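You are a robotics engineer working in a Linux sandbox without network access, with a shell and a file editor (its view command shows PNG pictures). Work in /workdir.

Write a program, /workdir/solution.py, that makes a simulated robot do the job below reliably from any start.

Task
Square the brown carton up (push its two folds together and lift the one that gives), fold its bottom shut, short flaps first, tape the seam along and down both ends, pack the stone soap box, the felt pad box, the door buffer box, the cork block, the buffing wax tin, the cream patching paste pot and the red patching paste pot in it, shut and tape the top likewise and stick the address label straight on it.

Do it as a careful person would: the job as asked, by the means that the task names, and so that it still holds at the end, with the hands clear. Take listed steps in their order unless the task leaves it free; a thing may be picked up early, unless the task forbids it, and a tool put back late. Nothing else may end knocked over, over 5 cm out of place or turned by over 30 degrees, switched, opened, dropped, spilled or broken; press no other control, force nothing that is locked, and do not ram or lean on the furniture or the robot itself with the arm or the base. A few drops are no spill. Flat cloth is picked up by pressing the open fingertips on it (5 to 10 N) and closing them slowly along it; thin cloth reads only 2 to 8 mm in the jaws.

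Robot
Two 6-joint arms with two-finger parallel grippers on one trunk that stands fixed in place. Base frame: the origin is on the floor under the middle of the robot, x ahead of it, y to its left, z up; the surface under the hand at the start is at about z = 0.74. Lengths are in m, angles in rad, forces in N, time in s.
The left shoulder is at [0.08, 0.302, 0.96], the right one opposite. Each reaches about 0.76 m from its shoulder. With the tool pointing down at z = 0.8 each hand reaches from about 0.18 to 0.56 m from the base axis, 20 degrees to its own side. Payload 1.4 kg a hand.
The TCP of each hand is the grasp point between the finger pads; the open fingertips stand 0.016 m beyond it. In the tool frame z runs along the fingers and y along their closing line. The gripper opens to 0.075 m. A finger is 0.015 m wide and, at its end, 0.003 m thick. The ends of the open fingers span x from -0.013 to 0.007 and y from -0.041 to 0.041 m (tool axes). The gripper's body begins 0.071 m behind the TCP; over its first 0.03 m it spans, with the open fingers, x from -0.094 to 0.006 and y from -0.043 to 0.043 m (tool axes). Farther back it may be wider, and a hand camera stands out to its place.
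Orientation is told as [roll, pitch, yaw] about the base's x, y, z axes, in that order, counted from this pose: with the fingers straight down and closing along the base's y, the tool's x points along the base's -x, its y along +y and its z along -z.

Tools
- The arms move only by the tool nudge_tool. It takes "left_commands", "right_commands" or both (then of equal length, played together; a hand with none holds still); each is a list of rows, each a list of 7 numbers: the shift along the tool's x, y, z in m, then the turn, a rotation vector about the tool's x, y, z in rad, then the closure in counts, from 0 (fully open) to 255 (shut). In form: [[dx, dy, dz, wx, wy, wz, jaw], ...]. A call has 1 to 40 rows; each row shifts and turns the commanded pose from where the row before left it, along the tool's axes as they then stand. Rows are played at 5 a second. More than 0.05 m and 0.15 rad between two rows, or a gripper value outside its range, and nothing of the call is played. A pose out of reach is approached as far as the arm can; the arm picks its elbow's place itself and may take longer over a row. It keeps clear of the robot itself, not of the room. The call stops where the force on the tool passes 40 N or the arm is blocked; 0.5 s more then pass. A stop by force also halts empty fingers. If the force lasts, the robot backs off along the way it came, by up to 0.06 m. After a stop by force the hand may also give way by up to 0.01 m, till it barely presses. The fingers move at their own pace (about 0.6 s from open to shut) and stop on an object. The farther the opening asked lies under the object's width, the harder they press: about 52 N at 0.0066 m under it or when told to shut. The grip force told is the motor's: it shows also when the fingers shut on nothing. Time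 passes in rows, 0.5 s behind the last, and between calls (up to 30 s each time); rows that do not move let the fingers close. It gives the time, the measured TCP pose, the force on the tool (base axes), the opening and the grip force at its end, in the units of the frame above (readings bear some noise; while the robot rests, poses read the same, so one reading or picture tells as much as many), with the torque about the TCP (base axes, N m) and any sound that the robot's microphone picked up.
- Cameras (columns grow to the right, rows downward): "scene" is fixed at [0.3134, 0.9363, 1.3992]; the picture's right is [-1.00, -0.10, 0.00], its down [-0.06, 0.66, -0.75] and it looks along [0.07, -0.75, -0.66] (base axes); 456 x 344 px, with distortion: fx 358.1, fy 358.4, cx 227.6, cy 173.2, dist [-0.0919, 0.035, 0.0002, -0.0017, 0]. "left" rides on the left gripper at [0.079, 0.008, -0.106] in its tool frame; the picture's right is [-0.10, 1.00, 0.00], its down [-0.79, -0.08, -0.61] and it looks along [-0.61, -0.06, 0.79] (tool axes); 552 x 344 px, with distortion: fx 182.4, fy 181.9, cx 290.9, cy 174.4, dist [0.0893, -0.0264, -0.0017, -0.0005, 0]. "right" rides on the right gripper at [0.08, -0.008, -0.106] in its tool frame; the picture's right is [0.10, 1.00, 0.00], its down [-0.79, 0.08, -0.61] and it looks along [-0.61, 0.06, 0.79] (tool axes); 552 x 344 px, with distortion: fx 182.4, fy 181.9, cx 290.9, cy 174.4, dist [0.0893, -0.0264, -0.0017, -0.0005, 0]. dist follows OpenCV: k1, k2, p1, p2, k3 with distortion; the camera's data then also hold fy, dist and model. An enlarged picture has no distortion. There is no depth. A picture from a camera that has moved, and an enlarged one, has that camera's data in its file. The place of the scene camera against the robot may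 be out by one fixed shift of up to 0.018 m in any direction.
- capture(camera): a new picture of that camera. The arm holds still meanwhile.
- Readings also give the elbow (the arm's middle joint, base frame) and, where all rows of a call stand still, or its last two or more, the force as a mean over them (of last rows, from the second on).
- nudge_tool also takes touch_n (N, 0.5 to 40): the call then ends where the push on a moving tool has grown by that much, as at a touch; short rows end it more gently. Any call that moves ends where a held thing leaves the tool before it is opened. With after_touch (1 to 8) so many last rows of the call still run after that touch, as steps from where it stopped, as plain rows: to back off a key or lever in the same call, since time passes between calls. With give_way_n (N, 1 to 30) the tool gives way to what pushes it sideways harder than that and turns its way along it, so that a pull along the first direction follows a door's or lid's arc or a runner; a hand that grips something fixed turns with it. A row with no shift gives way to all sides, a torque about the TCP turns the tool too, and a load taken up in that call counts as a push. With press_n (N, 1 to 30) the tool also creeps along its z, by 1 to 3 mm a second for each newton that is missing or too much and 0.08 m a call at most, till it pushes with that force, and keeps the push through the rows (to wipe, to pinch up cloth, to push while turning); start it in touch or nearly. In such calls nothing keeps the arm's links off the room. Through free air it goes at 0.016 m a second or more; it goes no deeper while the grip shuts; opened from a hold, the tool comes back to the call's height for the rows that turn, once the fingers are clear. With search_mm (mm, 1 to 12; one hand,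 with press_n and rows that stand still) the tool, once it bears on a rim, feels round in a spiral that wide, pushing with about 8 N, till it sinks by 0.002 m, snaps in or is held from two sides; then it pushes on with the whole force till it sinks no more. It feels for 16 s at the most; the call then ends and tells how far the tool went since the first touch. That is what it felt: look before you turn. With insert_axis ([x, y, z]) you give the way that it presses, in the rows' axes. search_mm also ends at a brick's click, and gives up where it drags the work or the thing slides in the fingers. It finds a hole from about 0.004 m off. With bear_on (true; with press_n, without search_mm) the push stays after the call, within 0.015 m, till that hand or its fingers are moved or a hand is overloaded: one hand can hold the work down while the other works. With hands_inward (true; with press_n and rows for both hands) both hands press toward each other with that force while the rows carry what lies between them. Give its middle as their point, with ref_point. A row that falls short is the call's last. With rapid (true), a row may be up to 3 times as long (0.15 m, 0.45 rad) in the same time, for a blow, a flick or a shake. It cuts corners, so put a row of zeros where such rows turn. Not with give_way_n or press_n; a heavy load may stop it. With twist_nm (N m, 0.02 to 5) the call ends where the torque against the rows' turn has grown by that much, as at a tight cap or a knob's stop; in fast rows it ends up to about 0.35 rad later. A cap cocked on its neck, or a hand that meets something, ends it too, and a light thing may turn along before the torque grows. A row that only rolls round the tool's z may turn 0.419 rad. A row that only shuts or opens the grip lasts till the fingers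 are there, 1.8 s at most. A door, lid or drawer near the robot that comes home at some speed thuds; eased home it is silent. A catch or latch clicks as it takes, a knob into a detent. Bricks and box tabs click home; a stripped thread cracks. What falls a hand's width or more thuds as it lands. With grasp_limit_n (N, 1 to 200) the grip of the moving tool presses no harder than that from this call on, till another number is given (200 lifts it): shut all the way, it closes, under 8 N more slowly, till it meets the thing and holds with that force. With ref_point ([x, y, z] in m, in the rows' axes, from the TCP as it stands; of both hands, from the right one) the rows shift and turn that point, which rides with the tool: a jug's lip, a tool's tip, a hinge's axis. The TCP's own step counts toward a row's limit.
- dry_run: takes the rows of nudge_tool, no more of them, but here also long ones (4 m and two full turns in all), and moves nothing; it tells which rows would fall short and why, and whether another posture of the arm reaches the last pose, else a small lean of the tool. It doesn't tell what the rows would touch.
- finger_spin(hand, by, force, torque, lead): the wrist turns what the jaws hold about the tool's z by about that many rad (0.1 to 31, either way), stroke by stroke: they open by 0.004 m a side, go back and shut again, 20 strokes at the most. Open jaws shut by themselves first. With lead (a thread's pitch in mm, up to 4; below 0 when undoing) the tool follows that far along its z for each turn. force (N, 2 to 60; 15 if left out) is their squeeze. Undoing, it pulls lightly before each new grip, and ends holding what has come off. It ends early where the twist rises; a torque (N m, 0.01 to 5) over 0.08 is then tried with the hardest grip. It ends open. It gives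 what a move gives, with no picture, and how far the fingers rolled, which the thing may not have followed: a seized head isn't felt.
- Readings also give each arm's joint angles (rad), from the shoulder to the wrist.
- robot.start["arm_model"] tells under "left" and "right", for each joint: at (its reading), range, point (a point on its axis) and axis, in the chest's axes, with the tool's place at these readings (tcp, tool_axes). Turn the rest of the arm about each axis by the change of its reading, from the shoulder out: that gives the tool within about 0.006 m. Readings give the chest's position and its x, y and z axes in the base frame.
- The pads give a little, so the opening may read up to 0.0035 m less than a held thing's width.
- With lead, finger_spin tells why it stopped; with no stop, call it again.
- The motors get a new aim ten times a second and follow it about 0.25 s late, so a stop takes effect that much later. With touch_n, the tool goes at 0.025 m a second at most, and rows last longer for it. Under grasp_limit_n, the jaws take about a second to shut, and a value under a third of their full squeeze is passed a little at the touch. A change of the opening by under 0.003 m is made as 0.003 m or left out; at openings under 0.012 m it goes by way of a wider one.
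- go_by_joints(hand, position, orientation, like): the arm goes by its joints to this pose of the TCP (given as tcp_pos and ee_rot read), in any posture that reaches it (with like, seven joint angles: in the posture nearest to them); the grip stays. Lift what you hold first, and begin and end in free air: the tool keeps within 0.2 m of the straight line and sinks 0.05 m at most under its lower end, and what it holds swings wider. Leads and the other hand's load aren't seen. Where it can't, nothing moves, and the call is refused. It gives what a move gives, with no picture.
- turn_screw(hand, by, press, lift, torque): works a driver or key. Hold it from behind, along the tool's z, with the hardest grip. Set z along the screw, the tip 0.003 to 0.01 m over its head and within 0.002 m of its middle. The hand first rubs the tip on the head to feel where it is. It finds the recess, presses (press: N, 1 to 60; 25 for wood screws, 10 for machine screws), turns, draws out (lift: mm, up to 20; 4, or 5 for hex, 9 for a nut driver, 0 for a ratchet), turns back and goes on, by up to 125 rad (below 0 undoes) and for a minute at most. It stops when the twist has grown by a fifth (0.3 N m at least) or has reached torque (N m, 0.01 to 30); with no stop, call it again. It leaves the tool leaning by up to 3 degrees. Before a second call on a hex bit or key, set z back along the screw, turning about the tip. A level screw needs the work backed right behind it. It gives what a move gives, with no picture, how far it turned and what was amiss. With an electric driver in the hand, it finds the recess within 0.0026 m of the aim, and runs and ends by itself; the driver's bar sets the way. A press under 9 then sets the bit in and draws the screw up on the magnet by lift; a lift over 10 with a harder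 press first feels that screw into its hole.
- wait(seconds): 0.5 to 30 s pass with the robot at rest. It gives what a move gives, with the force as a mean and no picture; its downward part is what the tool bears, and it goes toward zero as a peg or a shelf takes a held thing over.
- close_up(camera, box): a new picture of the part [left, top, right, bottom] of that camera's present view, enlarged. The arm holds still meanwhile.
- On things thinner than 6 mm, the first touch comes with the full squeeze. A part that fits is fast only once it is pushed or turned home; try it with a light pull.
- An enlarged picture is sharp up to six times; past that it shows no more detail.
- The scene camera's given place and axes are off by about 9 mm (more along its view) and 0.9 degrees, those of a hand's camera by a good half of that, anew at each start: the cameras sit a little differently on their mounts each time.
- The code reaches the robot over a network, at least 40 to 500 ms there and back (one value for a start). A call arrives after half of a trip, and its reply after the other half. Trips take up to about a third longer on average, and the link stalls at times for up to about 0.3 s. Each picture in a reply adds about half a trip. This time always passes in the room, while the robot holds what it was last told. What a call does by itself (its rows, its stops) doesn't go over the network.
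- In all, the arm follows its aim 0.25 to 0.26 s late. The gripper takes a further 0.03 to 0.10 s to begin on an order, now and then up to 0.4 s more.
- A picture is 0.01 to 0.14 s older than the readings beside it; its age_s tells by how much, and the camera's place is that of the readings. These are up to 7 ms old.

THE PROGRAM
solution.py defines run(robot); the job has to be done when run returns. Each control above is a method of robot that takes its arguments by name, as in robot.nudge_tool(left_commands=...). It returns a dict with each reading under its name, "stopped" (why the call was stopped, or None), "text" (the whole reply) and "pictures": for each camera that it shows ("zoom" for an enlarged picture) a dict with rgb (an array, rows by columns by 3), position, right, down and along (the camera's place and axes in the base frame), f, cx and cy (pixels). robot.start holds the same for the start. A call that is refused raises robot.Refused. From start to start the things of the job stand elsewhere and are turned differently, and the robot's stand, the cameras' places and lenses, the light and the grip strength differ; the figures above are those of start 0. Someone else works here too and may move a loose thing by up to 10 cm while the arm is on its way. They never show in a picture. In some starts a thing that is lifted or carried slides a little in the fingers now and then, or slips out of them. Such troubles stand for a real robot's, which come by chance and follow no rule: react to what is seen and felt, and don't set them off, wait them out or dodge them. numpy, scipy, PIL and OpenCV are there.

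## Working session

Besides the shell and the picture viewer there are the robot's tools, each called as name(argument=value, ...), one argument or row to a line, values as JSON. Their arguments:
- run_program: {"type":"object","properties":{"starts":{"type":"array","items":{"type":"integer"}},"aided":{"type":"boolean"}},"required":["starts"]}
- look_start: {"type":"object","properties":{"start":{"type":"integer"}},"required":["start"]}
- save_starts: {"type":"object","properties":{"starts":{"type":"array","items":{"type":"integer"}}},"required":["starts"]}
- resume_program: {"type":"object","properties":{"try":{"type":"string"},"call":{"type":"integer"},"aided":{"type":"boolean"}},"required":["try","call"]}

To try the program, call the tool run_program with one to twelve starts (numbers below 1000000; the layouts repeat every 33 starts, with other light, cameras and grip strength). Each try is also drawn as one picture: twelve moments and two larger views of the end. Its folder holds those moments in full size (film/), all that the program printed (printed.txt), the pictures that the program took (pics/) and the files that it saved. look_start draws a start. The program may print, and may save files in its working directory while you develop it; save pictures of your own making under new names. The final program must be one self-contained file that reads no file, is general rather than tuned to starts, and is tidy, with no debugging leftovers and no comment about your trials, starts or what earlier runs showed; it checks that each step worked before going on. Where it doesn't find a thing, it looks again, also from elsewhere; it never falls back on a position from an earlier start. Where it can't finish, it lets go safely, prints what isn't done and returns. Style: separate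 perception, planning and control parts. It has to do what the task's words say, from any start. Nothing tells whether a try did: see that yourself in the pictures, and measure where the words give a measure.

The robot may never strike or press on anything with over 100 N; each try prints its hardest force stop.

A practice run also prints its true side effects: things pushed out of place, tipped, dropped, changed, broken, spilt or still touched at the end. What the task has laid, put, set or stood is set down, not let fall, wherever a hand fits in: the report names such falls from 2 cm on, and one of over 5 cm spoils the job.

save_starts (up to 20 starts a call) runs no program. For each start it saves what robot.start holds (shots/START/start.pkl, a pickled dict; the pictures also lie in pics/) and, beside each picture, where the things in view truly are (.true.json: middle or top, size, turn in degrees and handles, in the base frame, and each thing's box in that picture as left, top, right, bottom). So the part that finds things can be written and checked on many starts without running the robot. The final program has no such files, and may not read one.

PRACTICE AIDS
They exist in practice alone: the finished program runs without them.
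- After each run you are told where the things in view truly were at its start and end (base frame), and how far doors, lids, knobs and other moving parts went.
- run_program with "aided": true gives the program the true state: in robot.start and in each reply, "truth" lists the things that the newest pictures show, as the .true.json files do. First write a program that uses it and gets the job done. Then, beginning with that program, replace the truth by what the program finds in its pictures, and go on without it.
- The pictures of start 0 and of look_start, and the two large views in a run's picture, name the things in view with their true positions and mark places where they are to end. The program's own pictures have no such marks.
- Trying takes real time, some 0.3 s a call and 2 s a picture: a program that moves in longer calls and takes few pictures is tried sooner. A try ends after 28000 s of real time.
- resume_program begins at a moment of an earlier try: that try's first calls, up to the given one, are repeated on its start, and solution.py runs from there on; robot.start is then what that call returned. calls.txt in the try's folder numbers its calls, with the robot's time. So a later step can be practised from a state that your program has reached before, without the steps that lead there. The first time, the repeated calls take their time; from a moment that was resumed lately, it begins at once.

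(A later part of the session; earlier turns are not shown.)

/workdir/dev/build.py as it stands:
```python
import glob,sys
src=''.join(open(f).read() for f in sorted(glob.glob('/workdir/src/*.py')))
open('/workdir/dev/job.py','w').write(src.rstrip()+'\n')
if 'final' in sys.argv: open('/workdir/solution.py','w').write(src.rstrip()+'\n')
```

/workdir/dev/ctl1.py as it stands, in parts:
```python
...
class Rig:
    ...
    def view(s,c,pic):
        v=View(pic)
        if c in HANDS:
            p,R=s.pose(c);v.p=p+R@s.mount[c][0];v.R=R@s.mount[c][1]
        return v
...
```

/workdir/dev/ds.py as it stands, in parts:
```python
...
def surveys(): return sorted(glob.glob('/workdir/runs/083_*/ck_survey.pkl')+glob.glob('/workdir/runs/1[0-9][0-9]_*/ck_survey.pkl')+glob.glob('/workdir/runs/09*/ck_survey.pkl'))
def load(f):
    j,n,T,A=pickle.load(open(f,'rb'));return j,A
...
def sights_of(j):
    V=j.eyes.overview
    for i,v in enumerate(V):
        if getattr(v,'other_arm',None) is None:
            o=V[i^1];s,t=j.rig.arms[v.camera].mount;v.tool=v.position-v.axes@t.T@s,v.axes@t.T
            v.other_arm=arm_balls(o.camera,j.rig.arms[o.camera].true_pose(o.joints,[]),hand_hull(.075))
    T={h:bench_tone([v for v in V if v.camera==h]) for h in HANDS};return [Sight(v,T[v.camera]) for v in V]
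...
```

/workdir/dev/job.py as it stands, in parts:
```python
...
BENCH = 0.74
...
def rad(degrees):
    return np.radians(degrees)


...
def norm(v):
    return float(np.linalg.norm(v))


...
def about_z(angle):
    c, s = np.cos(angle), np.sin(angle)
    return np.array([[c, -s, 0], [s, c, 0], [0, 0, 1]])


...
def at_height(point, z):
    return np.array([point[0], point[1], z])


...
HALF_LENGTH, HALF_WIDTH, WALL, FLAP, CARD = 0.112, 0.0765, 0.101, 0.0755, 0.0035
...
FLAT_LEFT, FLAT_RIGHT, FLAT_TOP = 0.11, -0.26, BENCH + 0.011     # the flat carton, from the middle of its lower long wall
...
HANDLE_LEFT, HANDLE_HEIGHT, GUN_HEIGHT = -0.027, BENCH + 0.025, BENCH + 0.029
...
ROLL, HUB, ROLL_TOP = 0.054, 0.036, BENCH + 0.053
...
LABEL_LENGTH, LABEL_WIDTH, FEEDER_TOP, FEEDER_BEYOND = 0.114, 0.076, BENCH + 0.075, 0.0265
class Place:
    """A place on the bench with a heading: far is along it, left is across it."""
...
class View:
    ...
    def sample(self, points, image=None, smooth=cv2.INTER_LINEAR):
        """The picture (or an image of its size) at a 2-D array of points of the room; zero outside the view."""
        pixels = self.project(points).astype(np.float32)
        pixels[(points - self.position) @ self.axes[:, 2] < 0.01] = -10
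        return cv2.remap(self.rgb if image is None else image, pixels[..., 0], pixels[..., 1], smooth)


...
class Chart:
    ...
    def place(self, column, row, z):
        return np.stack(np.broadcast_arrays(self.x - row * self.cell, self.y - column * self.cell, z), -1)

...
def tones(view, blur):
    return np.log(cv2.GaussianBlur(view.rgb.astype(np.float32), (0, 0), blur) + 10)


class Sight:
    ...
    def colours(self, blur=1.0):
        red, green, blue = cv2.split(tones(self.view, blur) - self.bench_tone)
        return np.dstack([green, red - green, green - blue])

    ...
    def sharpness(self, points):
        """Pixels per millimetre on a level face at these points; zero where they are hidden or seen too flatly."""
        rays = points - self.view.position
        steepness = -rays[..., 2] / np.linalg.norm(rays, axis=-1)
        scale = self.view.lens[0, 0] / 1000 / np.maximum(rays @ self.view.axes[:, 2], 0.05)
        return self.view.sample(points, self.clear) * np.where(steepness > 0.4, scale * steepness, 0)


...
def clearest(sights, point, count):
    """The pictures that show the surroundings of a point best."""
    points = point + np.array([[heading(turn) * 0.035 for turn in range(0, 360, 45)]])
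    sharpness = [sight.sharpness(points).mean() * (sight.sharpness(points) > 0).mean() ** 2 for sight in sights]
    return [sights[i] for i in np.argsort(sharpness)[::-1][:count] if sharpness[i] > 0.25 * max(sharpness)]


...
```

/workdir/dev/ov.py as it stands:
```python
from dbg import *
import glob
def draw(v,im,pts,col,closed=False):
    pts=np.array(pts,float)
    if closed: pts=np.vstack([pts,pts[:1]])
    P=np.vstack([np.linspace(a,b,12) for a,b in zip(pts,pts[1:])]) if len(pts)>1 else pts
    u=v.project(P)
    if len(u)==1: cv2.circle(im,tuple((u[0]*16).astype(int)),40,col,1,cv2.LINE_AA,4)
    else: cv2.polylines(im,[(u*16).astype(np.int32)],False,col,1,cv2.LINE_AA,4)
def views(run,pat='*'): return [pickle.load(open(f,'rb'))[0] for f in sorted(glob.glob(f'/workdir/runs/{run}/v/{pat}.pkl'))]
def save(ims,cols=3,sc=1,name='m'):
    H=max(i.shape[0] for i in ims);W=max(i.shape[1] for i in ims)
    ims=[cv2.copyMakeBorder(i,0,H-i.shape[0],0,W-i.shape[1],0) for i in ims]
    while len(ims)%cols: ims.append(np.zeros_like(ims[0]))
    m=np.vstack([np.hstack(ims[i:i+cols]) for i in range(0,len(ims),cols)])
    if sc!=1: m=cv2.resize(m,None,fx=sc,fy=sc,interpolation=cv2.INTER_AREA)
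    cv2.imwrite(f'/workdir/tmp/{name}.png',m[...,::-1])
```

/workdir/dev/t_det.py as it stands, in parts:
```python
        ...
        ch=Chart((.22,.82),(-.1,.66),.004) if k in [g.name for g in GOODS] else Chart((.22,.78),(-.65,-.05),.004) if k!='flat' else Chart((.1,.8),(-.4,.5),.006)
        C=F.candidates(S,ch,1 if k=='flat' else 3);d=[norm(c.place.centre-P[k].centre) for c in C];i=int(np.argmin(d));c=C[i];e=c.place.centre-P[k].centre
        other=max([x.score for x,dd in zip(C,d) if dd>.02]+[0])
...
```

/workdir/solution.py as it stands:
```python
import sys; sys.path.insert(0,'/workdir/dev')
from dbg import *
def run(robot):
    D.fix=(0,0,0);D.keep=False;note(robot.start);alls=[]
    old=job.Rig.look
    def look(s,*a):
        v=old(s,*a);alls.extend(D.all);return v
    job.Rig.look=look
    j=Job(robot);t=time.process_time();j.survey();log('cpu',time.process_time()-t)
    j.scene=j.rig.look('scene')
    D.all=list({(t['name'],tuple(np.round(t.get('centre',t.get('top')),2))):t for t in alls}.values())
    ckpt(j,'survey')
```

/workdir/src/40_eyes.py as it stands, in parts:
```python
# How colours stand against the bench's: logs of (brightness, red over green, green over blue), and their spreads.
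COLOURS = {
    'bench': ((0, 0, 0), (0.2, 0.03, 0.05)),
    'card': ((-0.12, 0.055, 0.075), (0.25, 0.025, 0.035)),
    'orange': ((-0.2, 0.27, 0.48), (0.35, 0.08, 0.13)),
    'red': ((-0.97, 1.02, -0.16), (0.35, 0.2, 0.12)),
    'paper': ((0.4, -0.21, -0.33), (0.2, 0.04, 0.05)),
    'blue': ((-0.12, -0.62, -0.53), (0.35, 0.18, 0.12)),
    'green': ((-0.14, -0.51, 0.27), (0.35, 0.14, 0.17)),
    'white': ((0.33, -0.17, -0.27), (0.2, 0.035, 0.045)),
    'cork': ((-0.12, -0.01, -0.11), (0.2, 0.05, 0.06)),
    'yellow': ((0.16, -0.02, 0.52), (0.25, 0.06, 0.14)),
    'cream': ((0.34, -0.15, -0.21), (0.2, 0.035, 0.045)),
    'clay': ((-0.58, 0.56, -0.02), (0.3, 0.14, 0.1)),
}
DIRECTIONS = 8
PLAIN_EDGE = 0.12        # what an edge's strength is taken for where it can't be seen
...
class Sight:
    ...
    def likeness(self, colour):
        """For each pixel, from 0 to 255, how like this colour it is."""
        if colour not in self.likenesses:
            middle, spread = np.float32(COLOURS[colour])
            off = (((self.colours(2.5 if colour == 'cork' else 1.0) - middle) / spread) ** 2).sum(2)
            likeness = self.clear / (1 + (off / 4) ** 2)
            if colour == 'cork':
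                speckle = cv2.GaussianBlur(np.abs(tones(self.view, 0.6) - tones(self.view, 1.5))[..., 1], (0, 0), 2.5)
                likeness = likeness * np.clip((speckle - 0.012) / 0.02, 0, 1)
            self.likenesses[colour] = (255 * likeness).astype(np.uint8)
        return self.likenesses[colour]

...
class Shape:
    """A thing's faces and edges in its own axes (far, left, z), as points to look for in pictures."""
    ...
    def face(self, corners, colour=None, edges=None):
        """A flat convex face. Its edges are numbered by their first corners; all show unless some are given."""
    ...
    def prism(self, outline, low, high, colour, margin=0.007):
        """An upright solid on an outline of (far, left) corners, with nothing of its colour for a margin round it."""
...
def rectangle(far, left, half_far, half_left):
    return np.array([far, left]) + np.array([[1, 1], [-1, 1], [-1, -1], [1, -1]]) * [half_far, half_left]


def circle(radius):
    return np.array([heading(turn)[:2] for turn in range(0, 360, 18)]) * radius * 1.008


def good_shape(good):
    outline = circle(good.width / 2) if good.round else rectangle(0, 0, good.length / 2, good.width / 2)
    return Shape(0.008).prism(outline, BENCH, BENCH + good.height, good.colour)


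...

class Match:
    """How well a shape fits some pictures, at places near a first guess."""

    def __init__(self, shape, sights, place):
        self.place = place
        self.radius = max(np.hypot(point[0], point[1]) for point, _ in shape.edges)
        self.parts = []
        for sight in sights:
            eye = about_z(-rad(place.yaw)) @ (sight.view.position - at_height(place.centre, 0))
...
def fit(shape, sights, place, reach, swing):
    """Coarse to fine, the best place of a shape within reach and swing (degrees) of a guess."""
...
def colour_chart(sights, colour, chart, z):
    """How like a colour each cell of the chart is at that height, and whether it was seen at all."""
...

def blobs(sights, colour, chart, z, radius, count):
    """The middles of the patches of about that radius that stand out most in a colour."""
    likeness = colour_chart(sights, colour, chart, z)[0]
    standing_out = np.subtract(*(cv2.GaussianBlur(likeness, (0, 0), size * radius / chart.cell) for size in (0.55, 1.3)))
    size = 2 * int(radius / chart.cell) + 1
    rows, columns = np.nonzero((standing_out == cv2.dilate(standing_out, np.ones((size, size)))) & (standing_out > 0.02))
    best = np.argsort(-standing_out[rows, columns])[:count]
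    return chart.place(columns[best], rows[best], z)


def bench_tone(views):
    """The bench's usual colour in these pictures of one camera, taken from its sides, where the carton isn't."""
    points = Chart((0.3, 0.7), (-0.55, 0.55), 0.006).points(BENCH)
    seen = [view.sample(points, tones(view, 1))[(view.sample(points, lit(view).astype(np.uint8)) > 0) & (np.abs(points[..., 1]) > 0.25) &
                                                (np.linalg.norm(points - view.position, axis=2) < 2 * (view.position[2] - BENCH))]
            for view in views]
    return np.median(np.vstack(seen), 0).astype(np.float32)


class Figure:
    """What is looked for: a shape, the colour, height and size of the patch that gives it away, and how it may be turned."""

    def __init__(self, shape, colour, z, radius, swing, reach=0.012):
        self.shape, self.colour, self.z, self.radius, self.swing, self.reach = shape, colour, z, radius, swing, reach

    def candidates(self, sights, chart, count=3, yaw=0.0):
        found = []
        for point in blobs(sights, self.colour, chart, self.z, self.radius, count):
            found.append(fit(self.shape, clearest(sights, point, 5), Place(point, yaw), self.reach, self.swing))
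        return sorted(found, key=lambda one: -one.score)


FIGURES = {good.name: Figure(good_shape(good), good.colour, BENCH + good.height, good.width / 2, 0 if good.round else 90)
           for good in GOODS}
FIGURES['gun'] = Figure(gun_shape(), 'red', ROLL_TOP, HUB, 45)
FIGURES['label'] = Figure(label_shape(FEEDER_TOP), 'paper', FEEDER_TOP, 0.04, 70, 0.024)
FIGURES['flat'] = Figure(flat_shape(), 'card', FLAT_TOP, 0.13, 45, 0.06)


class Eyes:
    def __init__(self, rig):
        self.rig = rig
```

View /workdir/tmp/m.png

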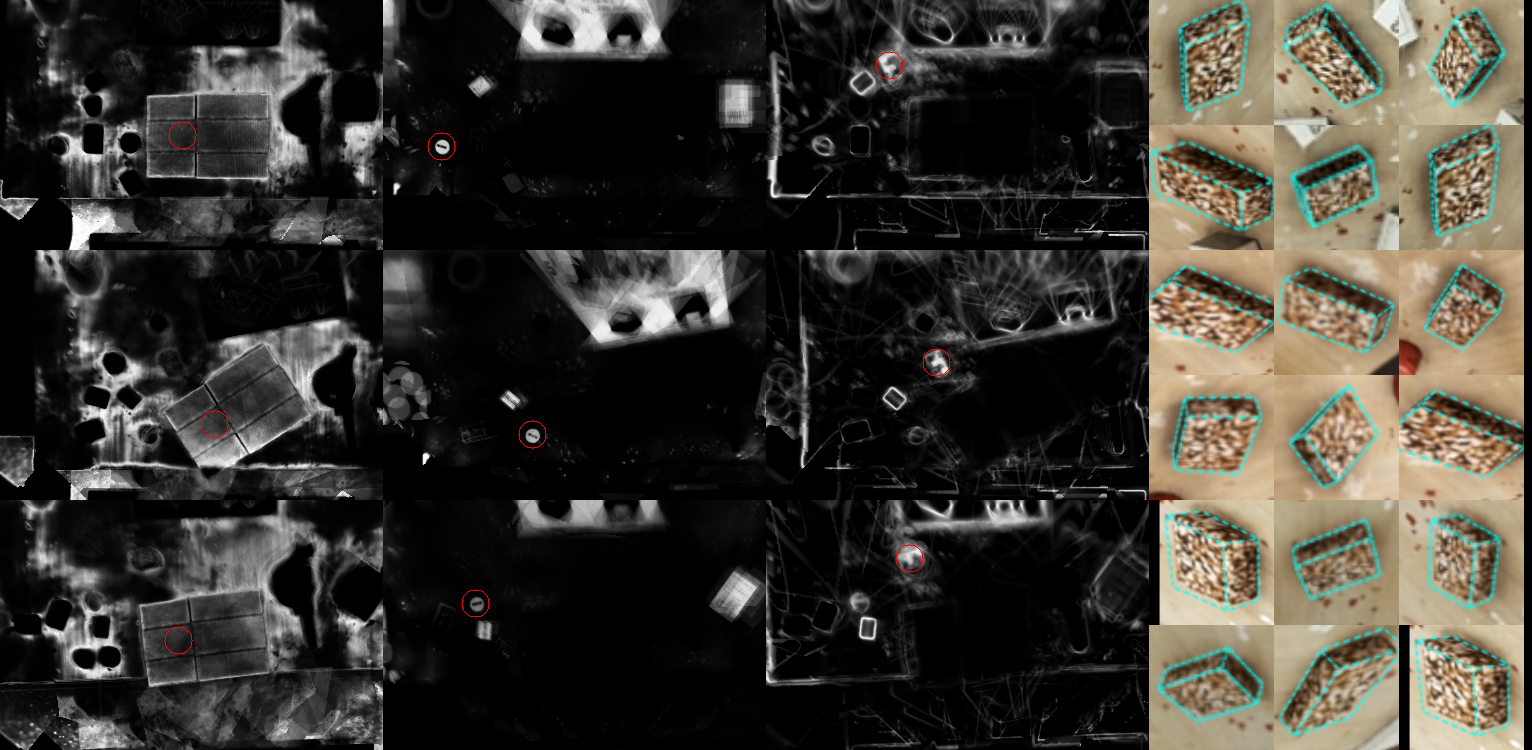

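```bash
cd /workdir/dev; cat > t.py <<'E'
from ds import *
AL=pickle.load(open('aligned.pkl','rb'));ST={}
for f in surveys():
    j,A=load(f);S=sights_of(j);P=AL[f];P['flat']=Place(P['flat'].at(-.075),P['flat'].yaw);o={}
    for k,F in FIGURES.items():
        pl=P[k]
        for col,pts in F.shape.patches.items():
            W=(at_height(pl.centre,0)+np.array(pts)@about_z(rad(pl.yaw)).T)[None]
            for s in clearest(S,W[0].mean(0),5):
                sp=cv2.GaussianBlur(np.abs(tones(s.view, 0.6) - tones(s.view, 1.5))[..., 1], (0, 0), 2.5)
                m=s.sharpness(W)[0]>0;im=np.dstack([s.colours(2.5 if col=='cork' else 1),sp]);x=s.view.sample(W,im)[0][m];ST.setdefault(col,[]).append(x);o.setdefault(col,[]).append(x)
                if col in('cork','card'):
                    W2=(at_height(pl.centre,0)+np.array([p for _,p in F.shape.around if p[2]<.745])*[1.15,1.15,1]@about_z(rad(pl.yaw)).T)[None];m=s.sharpness(W2)[0]>0
                    x=s.view.sample(W2,im)[0][m];ST.setdefault('by '+col,[]).append(x);o.setdefault('by '+col,[]).append(x)
    print(f[18:25],*[f'{k} {np.median(np.vstack(o[k]),0).round(2)}' for k in('card','by card','cork')])
for k,v in ST.items(): print(k,*[np.percentile(np.vstack(v)[:,i],[10,50,90]).round(3 if i==3 else 2) for i in range(4)])
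E
python3 t.py
```

```text
start33 card [-0.28  0.12  0.16  0.01] by card [-0.05  0.    0.01  0.01] cork [-0.21  0.04 -0.04  0.07]
start34 card [-0.24  0.11  0.14  0.01] by card [ 0.04 -0.    0.    0.01] cork [-0.22  0.04 -0.04  0.14]
start35 card [-0.22  0.1   0.14  0.01] by card [ 0.08 -0.03 -0.05  0.01] cork [-0.13  0.03 -0.07  0.09]
start36 card [-0.17  0.09  0.12  0.01] by card [ 0.01 -0.03 -0.02  0.01] cork [-0.2   0.03 -0.06  0.1 ]
start37 card [-0.21  0.12  0.15  0.01] by card [-0.08  0.02  0.06  0.01] cork [-0.24  0.05 -0.04  0.11]
start38 card [-0.15  0.1   0.15  0.01] by card [ 0.1  -0.02 -0.    0.01] cork [-0.17  0.03 -0.05  0.07]
start39 card [-0.17  0.11  0.14  0.01] by card [-0.05  0.01  0.01  0.01] cork [-0.22  0.05 -0.04  0.09]
start40 card [-0.26  0.11  0.14  0.01] by card [ 0.01 -0.02 -0.    0.01] cork [-0.18  0.03 -0.04  0.1 ]
start41 card [-0.23  0.11  0.13  0.01] by card [ 0.01 -0.01 -0.01  0.01] cork [-0.22  0.05 -0.05  0.11]
start42 card [-0.15  0.06  0.12  0.01] by card [ 0.13 -0.09 -0.06  0.01] cork [-0.18  0.01 -0.06  0.09]
start43 card [-0.16  0.1   0.16  0.01] by card [0.   0.01 0.04 0.01] cork [-0.2   0.04 -0.04  0.08]
blue [-0.31 -0.18  0.14] [-0.67 -0.59 -0.31] [-0.54 -0.49 -0.36] [0.011 0.026 0.063]
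green [-0.33 -0.19  0.08] [-0.55 -0.48 -0.28] [0.   0.34 0.4 ] [0.016 0.034 0.061]
white [0.03 0.28 0.38] [-0.15 -0.12 -0.1 ] [-0.24 -0.21 -0.18] [0.03  0.046 0.082]
cork [-0.38 -0.2  -0.02] [-0.02  0.03  0.09] [-0.11 -0.05  0.01] [0.055 0.095 0.15 ]
by cork [-0.34 -0.16  0.02] [-0.03  0.02  0.07] [-0.06 -0.01  0.06] [0.008 0.02  0.098]
yellow [-0.14  0.1   0.21] [-0.02  0.03  0.09] [0.36 0.59 0.66] [0.009 0.027 0.074]
cream [0.09 0.28 0.36] [-0.13 -0.11 -0.09] [-0.19 -0.16 -0.13] [0.01  0.029 0.057]
clay [-0.89 -0.67 -0.31] [0.31 0.62 0.7 ] [-0.05  0.04  0.08] [0.019 0.05  0.079]
orange [-0.43 -0.31 -0.16] [0.25 0.32 0.36] [0.48 0.56 0.6 ] [0.015 0.039 0.068]
red [-1.28 -1.09 -0.77] [0.74 1.08 1.17] [-0.13 -0.08 -0.03] [0.017 0.042 0.087]
paper [0.07 0.29 0.42] [-0.2  -0.14 -0.12] [-0.29 -0.25 -0.22] [0.019 0.045 0.088]
card [-0.36 -0.2  -0.1 ] [0.07 0.11 0.13] [0.12 0.14 0.17] [0.005 0.007 0.013]
by card [-0.46  0.02  0.17] [-0.08 -0.01  0.07] [-0.09 -0.01  0.1 ] [0.005 0.01  0.041]
```

```bash
cd /workdir && python3 - <<'E'
p='src/40_eyes.py';s=open(p).read()
i=s.index("COLOURS = {");k=s.index("DIRECTIONS = 8")
s=s[:i]+"""COLOURS = {
    'bench': ((0, 0, 0), (0.2, 0.04, 0.055)),
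    'card': ((-0.22, 0.11, 0.145), (0.25, 0.035, 0.04)),
    'orange': ((-0.3, 0.33, 0.56), (0.35, 0.08, 0.13)),
    'red': ((-1.08, 1.07, -0.08), (0.35, 0.2, 0.12)),
    'paper': ((0.28, -0.15, -0.25), (0.2, 0.04, 0.05)),
    'blue': ((-0.2, -0.57, -0.47), (0.35, 0.18, 0.12)),
    'green': ((-0.2, -0.46, 0.33), (0.35, 0.14, 0.17)),
    'white': ((0.24, -0.12, -0.21), (0.2, 0.035, 0.045)),
    'cork': ((-0.3, 0.04, -0.04), (0.35, 0.07, 0.08)),
    'yellow': ((0.08, 0.03, 0.58), (0.25, 0.06, 0.14)),
    'cream': ((0.26, -0.11, -0.16), (0.2, 0.035, 0.045)),
    'clay': ((-0.66, 0.61, 0.04), (0.3, 0.14, 0.1)),
}
"""+s[k:]
s=s.replace("np.clip((speckle - 0.012) / 0.02, 0, 1)","np.clip((speckle - 0.025) / 0.04, 0, 1)")
i=s.index("def blobs(");k=s.index("def bench_tone")
s=s[:i]+s[k:]
i=s.index("class Figure:");k=s.index("class Eyes:")
s=s[:i]+'''class Figure:
    """What is looked for: a shape, and the level patch of one colour that gives it away."""

    def __init__(self, shape, colour, patch, z, swing):
        self.shape, self.colour, self.patch, self.z, self.swing = shape, colour, patch, z, swing

    def guesses(self, sights, chart, yaw, count):
        """The places on a chart where such a patch stands out most."""
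        likeness = colour_chart(sights, self.colour, chart, self.z)[0].astype(np.float32)
        radius = np.linalg.norm(self.patch, axis=1).max()
        half = int(1.3 * radius / chart.cell) + 2
        yaws = yaw + np.arange(-self.swing, self.swing + 1, 7.5) if len(self.patch) == 4 else [yaw]
        contrasts = []
        for turn in yaws:
            corners = -(self.patch @ about_z(rad(turn))[:2, :2].T)[:, ::-1] / chart.cell
            inside, all_round = (cv2.fillConvexPoly(np.zeros((2 * half + 1,) * 2, np.float32),
                                                    np.int32(16 * (half + corners * grown)), 1, shift=4) for grown in (0.92, 1.28))
            ring = all_round - inside
            contrasts.append(cv2.filter2D(likeness, -1, inside / inside.sum() - ring / ring.sum(), borderType=cv2.BORDER_CONSTANT))
        most = np.max(contrasts, 0)
        rows, columns = np.nonzero((most == cv2.dilate(most, np.ones((half, half)))) & (most > max(0.04, 0.3 * most.max())))
        return [Place(chart.place(columns[i], rows[i], BENCH), yaws[np.argmax(contrasts, 0)[rows[i], columns[i]]])
                for i in np.argsort(-most[rows, columns])[:count]]

    def candidates(self, sights, chart, yaw=0.0, count=6):
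        swing = min(self.swing, 12) if len(self.patch) == 4 else self.swing
        found = [fit(self.shape, clearest(sights, at_height(guess.centre, self.z), 6), guess, 3 * chart.cell, swing)
                 for guess in self.guesses(sights, chart, yaw, count)]
        return sorted(found, key=lambda one: -one.score)


def block_figure(outline, low, high, colour, swing, spacing, margin=0.007):
    return Figure(Shape(spacing).prism(outline, low, high, colour, margin), colour, outline, high, swing)


def label_figure(z):
    return block_figure(rectangle(0, 0, LABEL_LENGTH / 2, LABEL_WIDTH / 2), z - 0.0002, z, 'paper', 75, 0.012)


def gun_figure():
    shape = Shape(0.014).prism(circle(ROLL), BENCH + 0.005, ROLL_TOP, 'orange')
    shape.patches['orange'] = [at_height(point, ROLL_TOP) for point in circle((ROLL + HUB) / 2)]
    shape.face([at_height(point, ROLL_TOP + 0.002) for point in circle(HUB)], 'red')
    shape.prism(rectangle(-0.126, HANDLE_LEFT, 0.064, 0.0115), HANDLE_HEIGHT - 0.008, HANDLE_HEIGHT + 0.017, 'red', 0.009)
    return Figure(shape, 'red', circle(HUB), ROLL_TOP, 60)


FIGURES = {good.name: block_figure(circle(good.width / 2) if good.round else rectangle(0, 0, good.length / 2, good.width / 2),
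                                   BENCH, BENCH + good.height, good.colour, 0 if good.round else 90, 0.008) for good in GOODS}
FIGURES['flat'] = block_figure(rectangle(0, 0, WALL / 2 + FLAP, (FLAT_LEFT - FLAT_RIGHT) / 2), BENCH + 0.003, BENCH + 0.007,
                               'card', 60, 0.02, 0.012)
FIGURES['gun'], FIGURES['label'] = gun_figure(), label_figure(FEEDER_TOP)


'''+s[k:]
i=s.index("def good_shape");k=s.index("class Match:")
s=s[:i]+s[k:]
open(p,'w').write(s)
E
python3 dev/build.py; cd dev; sed -i "s/F.candidates(S,ch,1 if k=='flat' else 3)/F.candidates(S,ch,0,2 if k=='flat' else 6)/" t_det.py; python3 t_det.py
```

```text
start33 6s
start34 cork :9mm 0.55/0.37 6s
start35 cork :15mm 0.54/0.41 6s
start36 6s
start37 6s
start38 7s
start39 7s
start40 cork :16mm 0.51/0.42 6s
start41 6s
start42 cork :20mm 0.53/0.43 6s
start43 5s
stone  mean [ 0.5  0.  -0.7] max [2.1 1.7 1.8] edges 0.65-0.72 col 0.77-0.93 score>1.07 other<0.00 gap 1.07
felt p mean [-0.4 -0.2 -0. ] max [2.6 1.9 0.8] edges 0.60-0.67 col 0.53-0.87 score>0.89 other<0.00 gap 0.89
door b mean [-0.1 -0.2 -0.5] max [2.  2.1 2.2] edges 0.49-0.64 col 0.57-0.96 score>0.86 other<0.65 gap 0.24
cork b mean [-2.1  1.4  0.3] max [12.4 15.4 89.9] edges 0.26-0.51 col 0.47-0.88 score>0.51 other<0.51 gap 0.10
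buffin mean [-0.4  0.   0. ] max [2. 1. 0.] edges 0.55-0.67 col 0.49-0.98 score>0.80 other<0.00 gap 0.80
cream  mean [ 0.3 -0.1  0. ] max [1.8 1.6 0. ] edges 0.56-0.68 col 0.63-1.02 score>0.94 other<0.72 gap 0.26
red pa mean [ 0.6 -0.5  0. ] max [3.3 2.6 0. ] edges 0.56-0.68 col 0.53-0.94 score>0.88 other<0.00 gap 0.88
flat   mean [-0.6 -1.6  0. ] max [1.9 2.9 0.5] edges 0.43-0.52 col 0.72-1.18 score>0.87 other<0.00 gap 0.87
gun    mean [1.8 1.1 0. ] max [2.3 2.3 0.4] edges 0.66-0.75 col 0.81-1.03 score>1.07 other<0.30 gap 0.88
label  mean [-1.2 -0.8  0.1] max [2.1 2.1 0.9] edges 0.73-0.83 col 0.49-1.01 score>1.05 other<0.42 gap 0.65
```

```bash
cd /workdir; ls; wc -l src/*.py; ls dev | tr '\n' ' '
```

```text
dev
pics
runs
shots
solution.py
src
start0
tmp
   16 src/00_head.py
  205 src/10_geometry.py
   81 src/15_things.py
  264 src/20_control.py
  198 src/30_calibration.py
  298 src/40_eyes.py
  354 src/50_planning.py
  288 src/60_job.py
 1704 total
__pycache__ aligned.pkl build.py cal2.py cal3.py cal4.py cal5.py cal6.py calib_fit.py calib_study.py calposes.pkl cam0.py ctl0.py ctl1.py dbg.py dry.py drys.py ds.py fr_fit.py gen_cal.py gen_cal2.py job.py kin.py kp_fit.py lay.py layouts.py lg.sh mos.py ortho_all.py ov.py plot_lay.py s_d1.py s_d2.py s_lab.py s_one.py s_one2.py s_pack.py s_pack2.py s_pack3.py s_pack4.py s_roll.py s_t5.py s_t6.py s_t7.py s_t8.py s_tape.py s_tape2.py s_tape3.py s_tape4.py search_gun.py servo_fit.py t.py t1.py t2.py t3.py t4.py t5.py t6.py t7.py t8.py t_align.py t_det.py tp.py 
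```

```bash
cd /workdir; cat src/00_head.py src/10_geometry.py src/15_things.py
```

```text
"""Square a flat carton up, shut and tape its bottom, pack it, shut and tape its top and label it.

The file has five parts:
  geometry    small helpers, the arm's kinematics and the sizes of the things
  control     moving the two soft arms to true poses, and taking pictures
  perception  calibrating the arms on the bench's grain and finding the things in pictures
  planning    hand poses for each step and free places on the bench
  the job     the steps in their order, each checked before the next
"""
import itertools

import cv2
import numpy as np
from scipy.spatial.distance import cdist
from scipy.spatial.transform import Rotation

# ======================================================================================================================
# Geometry
# ======================================================================================================================

X, Y, Z = np.eye(3)
ZERO = np.zeros(3)
HANDS = ('left', 'right')
SIDE = {'left': 1.0, 'right': -1.0}
BENCH = 0.74

# The arm: joint ranges, link lengths, and the TCP as seen from the wrist's centre (tool axes).
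LIMITS = np.array([[-2.583, 3.019], [-1.535, 2.059], [0.035, 3.054], [-1.535, 1.535], [0.035, 3.106], [-2.059, 2.059]])
UPPER, FORE, FORE_RISE, WRIST = 0.264, float(np.hypot(0.245, 0.06)), float(np.arctan2(0.06, 0.245)), 0.074
HAND = np.array([0.044, 0.0, 0.1663])
TIP = np.array([0.0, 0.0, 0.016])
CAMERA = np.array([0.08, 0.0, -0.106])
CAMERA_CUBE = np.array([0.088, 0.0, -0.124])
FINGER_END = np.array([0.0065, 0.003, 0.0])      # half the size of the shut fingers' end
OPEN = 0.075
DOWN = np.diag([-1.0, 1.0, -1.0])


def rad(degrees):
    return np.radians(degrees)


def sind(degrees):
    return np.sin(np.radians(degrees))


def cosd(degrees):
    return np.cos(np.radians(degrees))


def tand(degrees):
    return np.tan(np.radians(degrees))


def wrap(degrees, period=360.0):
    return (degrees + period / 2) % period - period / 2


def norm(v):
    return float(np.linalg.norm(v))


def unit(v):
    v = np.asarray(v, float)
    return v / np.linalg.norm(v)


def cross(a, b):
    return np.array([a[1] * b[2] - a[2] * b[1], a[2] * b[0] - a[0] * b[2], a[0] * b[1] - a[1] * b[0]])


def about_x(angle):
    c, s = np.cos(angle), np.sin(angle)
    return np.array([[1, 0, 0], [0, c, -s], [0, s, c]])


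def about_y(angle):
    c, s = np.cos(angle), np.sin(angle)
    return np.array([[c, 0, s], [0, 1, 0], [-s, 0, c]])


def about_z(angle):
    c, s = np.cos(angle), np.sin(angle)
    return np.array([[c, -s, 0], [s, c, 0], [0, 0, 1]])


def turned(vector):
    return Rotation.from_rotvec(vector).as_matrix()


def rotvec(matrix):
    return Rotation.from_matrix(matrix).as_rotvec()


def angle_between(a, b):
    return float(np.arccos(np.clip(((a * b).sum() - 1) / 2, -1, 1)))


def heading(degrees):
    return np.array([cosd(degrees), sind(degrees), 0.0])


def bearing(v):
    return float(np.degrees(np.arctan2(v[1], v[0])))


def at_height(point, z):
    return np.array([point[0], point[1], z])


def facing(yaw=0.0, pitch=0.0, roll=0.0, spin=0.0):
    """Tool axes from degrees: fingers down, then pitched along the heading yaw and rolled to its left."""
    return about_z(rad(yaw)) @ about_y(-rad(pitch)) @ about_x(rad(roll)) @ about_z(rad(spin)) @ DOWN


def pointing(along, camera_side):
    """Tool axes with the fingers along one direction and the camera as near to another as can be."""
    z = unit(along)
    x = unit(camera_side - z * (z @ camera_side))
    return np.column_stack([x, cross(z, x), z])


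def with_point(point, axes, local=TIP):
    """The tool pose that puts a point of the tool (by default the fingertips' middle) on a point of the room."""
    return np.asarray(point, float) - axes @ local, axes


def shifted(pose, by):
    return pose[0] + by, pose[1]


def between(a, b, part):
    return a[0] + (b[0] - a[0]) * part, turned(rotvec(b[1] @ a[1].T) * part) @ a[1]


def shoulder_of(hand):
    return np.array([0.06, 0.3 * SIDE[hand], 0.96])


def chain(hand, q):
    """The pivots and axes of the six joints, and the tool pose."""
    s = SIDE[hand]
    base = about_z(-s * q[0])
    shoulder = shoulder_of(hand) + base[:, 0] * 0.02
    elbow = shoulder + (base @ about_y(q[1]))[:, 2] * UPPER
    wrist = elbow + base @ about_y(q[1] + q[2] - np.pi / 2) @ [0.245, 0, 0.06]
    pitched = base @ about_y(q[1] + q[2] + q[3] - np.pi / 2)
    centre = wrist + pitched[:, 0] * WRIST
    swung = pitched @ about_z(s * (q[4] - np.pi / 2))
    axes = swung @ about_x(-s * q[5]) @ np.array([[0, 0, 1.0], [0, 1, 0], [-1, 0, 0]])
    pivots = np.array([shoulder_of(hand), shoulder, elbow, wrist, centre, centre])
    joint_axes = np.array([-s * Z, base[:, 1], base[:, 1], base[:, 1], s * pitched[:, 2], -s * swung[:, 0]])
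    return pivots, joint_axes, (centre + axes @ HAND, axes)


def solve_arm(hand, pose):
    """Elbow-up joint angles for a tool pose, and their least margin to a limit (below zero: out of reach)."""
    s = SIDE[hand]
    centre = pose[0] - pose[1] @ HAND - shoulder_of(hand)
    yaw = np.arctan2(centre[1], centre[0])
    local = about_z(-yaw) @ pose[1]
    swing = np.arcsin(np.clip(local[1, 2], -1, 1))
    pitch = np.arctan2(-local[2, 2], local[0, 2])
    if pitch < -np.pi / 2:
        pitch += 2 * np.pi
    rest = (about_y(pitch) @ about_z(swing)).T @ local
    out = np.hypot(centre[0], centre[1]) - 0.02 - WRIST * np.cos(pitch)
    up = centre[2] + WRIST * np.sin(pitch)
    slack = UPPER + FORE - np.hypot(out, up)
    span = np.clip(np.hypot(out, up), 0.03, UPPER + FORE - 1e-6)
    lift = np.arctan2(out, up) - np.arccos((UPPER ** 2 + span ** 2 - FORE ** 2) / (2 * UPPER * span))
    bend = np.pi - np.arccos((UPPER ** 2 + FORE ** 2 - span ** 2) / (2 * UPPER * FORE)) + FORE_RISE
    q = np.array([-s * yaw, lift, bend, pitch - lift - bend + np.pi / 2, np.pi / 2 + s * swing,
                  -s * np.arctan2(rest[2, 1], rest[1, 1])])
    return q, float(min(np.min(q - LIMITS[:, 0]), np.min(LIMITS[:, 1] - q), slack * 10))


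def reach_margin(hand, pose):
    return solve_arm(hand, pose)[1]


def joint_torques(hand, q, loads=()):
    """The moment about each joint of the arm's own weight, and that of forces [(force, tool point)] it exerts."""
    pivots, joint_axes, (tcp, axes) = chain(hand, q)
    masses = [(1, 1.47, (pivots[1] + pivots[2]) / 2), (2, 0.98, (pivots[2] + pivots[3]) / 2),
              (3, 0.47, (pivots[3] + pivots[4]) / 2), (4, 0.4, pivots[4] + axes[:, 2] * 0.02),
              (5, 0.7, pivots[4] + axes @ [0.01, 0, 0.09])]
    weight = np.zeros(6)
    for j in range(1, 6):
        lever = sum(mass * (middle - pivots[j]) for link, mass, middle in masses if link >= j)
        weight[j] = 9.81 * (lever[0] * joint_axes[j][1] - lever[1] * joint_axes[j][0])
    exerted = np.zeros(6)
    for force, point in loads:
        exerted += np.cross(joint_axes, tcp + axes @ point - pivots) @ force
    return weight, exerted


def hand_hull(opening):
    """Balls (tool point, radius) that cover the fingers, the gripper's body and the camera."""
    balls = [(*CAMERA_CUBE, 0.02), (0.045, 0, -0.11, 0.01), (-0.045, 0, -0.125, 0.042)]
    half = opening / 2
    for side in (-1, 1):
        balls += [(0, side * (half + 0.002), 0.011, 0.005), (-0.008, side * (half + 0.004), -0.012, 0.01),
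                  (-0.03, side * (half + 0.004), -0.025, 0.01), (-0.008, side * (half + 0.01), -0.045, 0.014),
                  (-0.05, side * (half + 0.01), -0.047, 0.014), (-0.078, side * (half + 0.014), -0.066, 0.014),
                  (-0.008, side * (half + 0.014), -0.07, 0.014), (-0.008, side * 0.03, -0.08, 0.014),
                  (-0.082, side * 0.03, -0.08, 0.014)]
    return np.array(balls)


def arm_balls(hand, pose, hull):
    """Middles and radii of balls that cover the hand, the wrist with its motor, the forearm and the elbow."""
    pivots, joint_axes, _ = chain(hand, solve_arm(hand, pose)[0])
    elbow, wrist, centre = pivots[2:5]
    crook = wrist + turned(joint_axes[1] * FORE_RISE) @ unit(elbow - wrist) * 0.245
    links = [centre, centre + joint_axes[4] * SIDE[hand] * 0.06, wrist, (2 * wrist + crook) / 3, (wrist + 2 * crook) / 3,
             crook, elbow]
    return (np.vstack([pose[0] + hull[:, :3] @ pose[1].T, links]),
            np.append(hull[:, 3], [0.045, 0.04, 0.045, 0.045, 0.045, 0.055, 0.055]))


# The carton: half the distances between its walls' middles, and its other sizes.
HALF_LENGTH, HALF_WIDTH, WALL, FLAP, CARD = 0.112, 0.0765, 0.101, 0.0755, 0.0035
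END_WALL = 0.15
RIM = {'bottom': BENCH + 0.1765, 'top': BENCH + 0.1045}           # the long flaps' hinges while that end is up
SHORT_DROP = 0.004                                                # the short flaps' hinges lie that much lower
FLAT_LEFT, FLAT_RIGHT, FLAT_TOP = 0.11, -0.26, BENCH + 0.011     # the flat carton, from the middle of its lower long wall

# The tape gun lying on its side, as (left, far) from its roll's middle; far is from the handle to the roll.
HANDLE_LEFT, HANDLE_HEIGHT, GUN_HEIGHT = -0.027, BENCH + 0.025, BENCH + 0.029
CARRY_GRIP, WORK_GRIP = -0.10, -0.085
ROLLER_AT, ROLLER = (-0.060, 0.107), 0.0115
ROLL, HUB, ROLL_TOP = 0.054, 0.036, BENCH + 0.053
GUN_WEIGHT, GOOD_WEIGHT = 4.0, 0.8
TAIL = 0.055                                                      # how far the tape runs down each end

# The label on its feeder, whose middle lies beyond the label's.
LABEL_LENGTH, LABEL_WIDTH, FEEDER_TOP, FEEDER_BEYOND = 0.114, 0.076, BENCH + 0.075, 0.0265


class Place:
    """A place on the bench with a heading: far is along it, left is across it."""

    def __init__(self, centre, yaw):
        self.centre, self.yaw = at_height(centre, BENCH), float(yaw)
        self.far, self.left = heading(yaw), heading(yaw + 90)

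    def at(self, left=0.0, far=0.0, z=BENCH):
        return at_height(self.centre + self.left * left + self.far * far, z)

    def toward(self, other, part):
        return Place(self.centre + (other.centre - self.centre) * part, self.yaw + wrap(other.yaw - self.yaw) * part)


class Block:
    """An upright box on the bench that the arms keep clear of; its upright edges may be rounded."""

    def __init__(self, place, half_left, half_far, top, rounding=0.0):
        self.place, self.half, self.top, self.rounding = place, np.array([half_left, half_far]), top, rounding

    def level_distances(self, points):
        offsets = points - self.place.centre
        beyond = np.abs(np.stack([offsets @ self.place.left, offsets @ self.place.far], -1)) - self.half + self.rounding
        return np.linalg.norm(np.maximum(beyond, 0), axis=-1) + np.minimum(beyond.max(-1), 0) - self.rounding

    def distances(self, points):
        level, up = self.level_distances(points), points[..., 2] - self.top
        return np.hypot(np.maximum(level, 0), np.maximum(up, 0)) + np.minimum(np.maximum(level, up), 0)


class Good:
    """One of the things to pack. Its place's heading is along its length."""

    def __init__(self, name, colour, length, width, height):
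        self.name, self.colour, self.round = name, colour, length == width
        self.length, self.width, self.height = length, width, height

    def block(self, place):
        return Block(place, self.width / 2, self.length / 2, BENCH + self.height, self.round * self.width / 2)

    def outline(self, place, z):
        turns = np.arange(0, 360, 15) if self.round else (45, 135, 225, 315)
        size = 0.5 if self.round else 0.5 ** 0.5
        return np.array([place.at(size * self.width * sind(turn), size * self.length * cosd(turn), z) for turn in turns])


SOAP, FELT, BUFFERS, CORK, TIN, CREAM_POT, RED_POT = GOODS = [
    Good('stone soap box', 'blue', 0.075, 0.048, 0.028), Good('felt pad box', 'green', 0.062, 0.045, 0.032),
    Good('door buffer box', 'white', 0.055, 0.04, 0.025), Good('cork block', 'cork', 0.07, 0.045, 0.026),
    Good('buffing wax tin', 'yellow', 0.054, 0.054, 0.03), Good('cream patching paste pot', 'cream', 0.046, 0.046, 0.04),
    Good('red patching paste pot', 'clay', 0.046, 0.046, 0.04)]
TRUNK = Block(Place(ZERO, 0), 0.38, 0.14, 0.93)


def lying_block(place):
    return Block(place, HALF_LENGTH + 0.005, WALL / 2 + FLAP, BENCH + 2 * HALF_WIDTH + CARD)


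def standing_block(place, top, flare=0.0):
    return Block(place, HALF_LENGTH + 0.004 + FLAP * sind(flare), HALF_WIDTH + 0.004, top)
```

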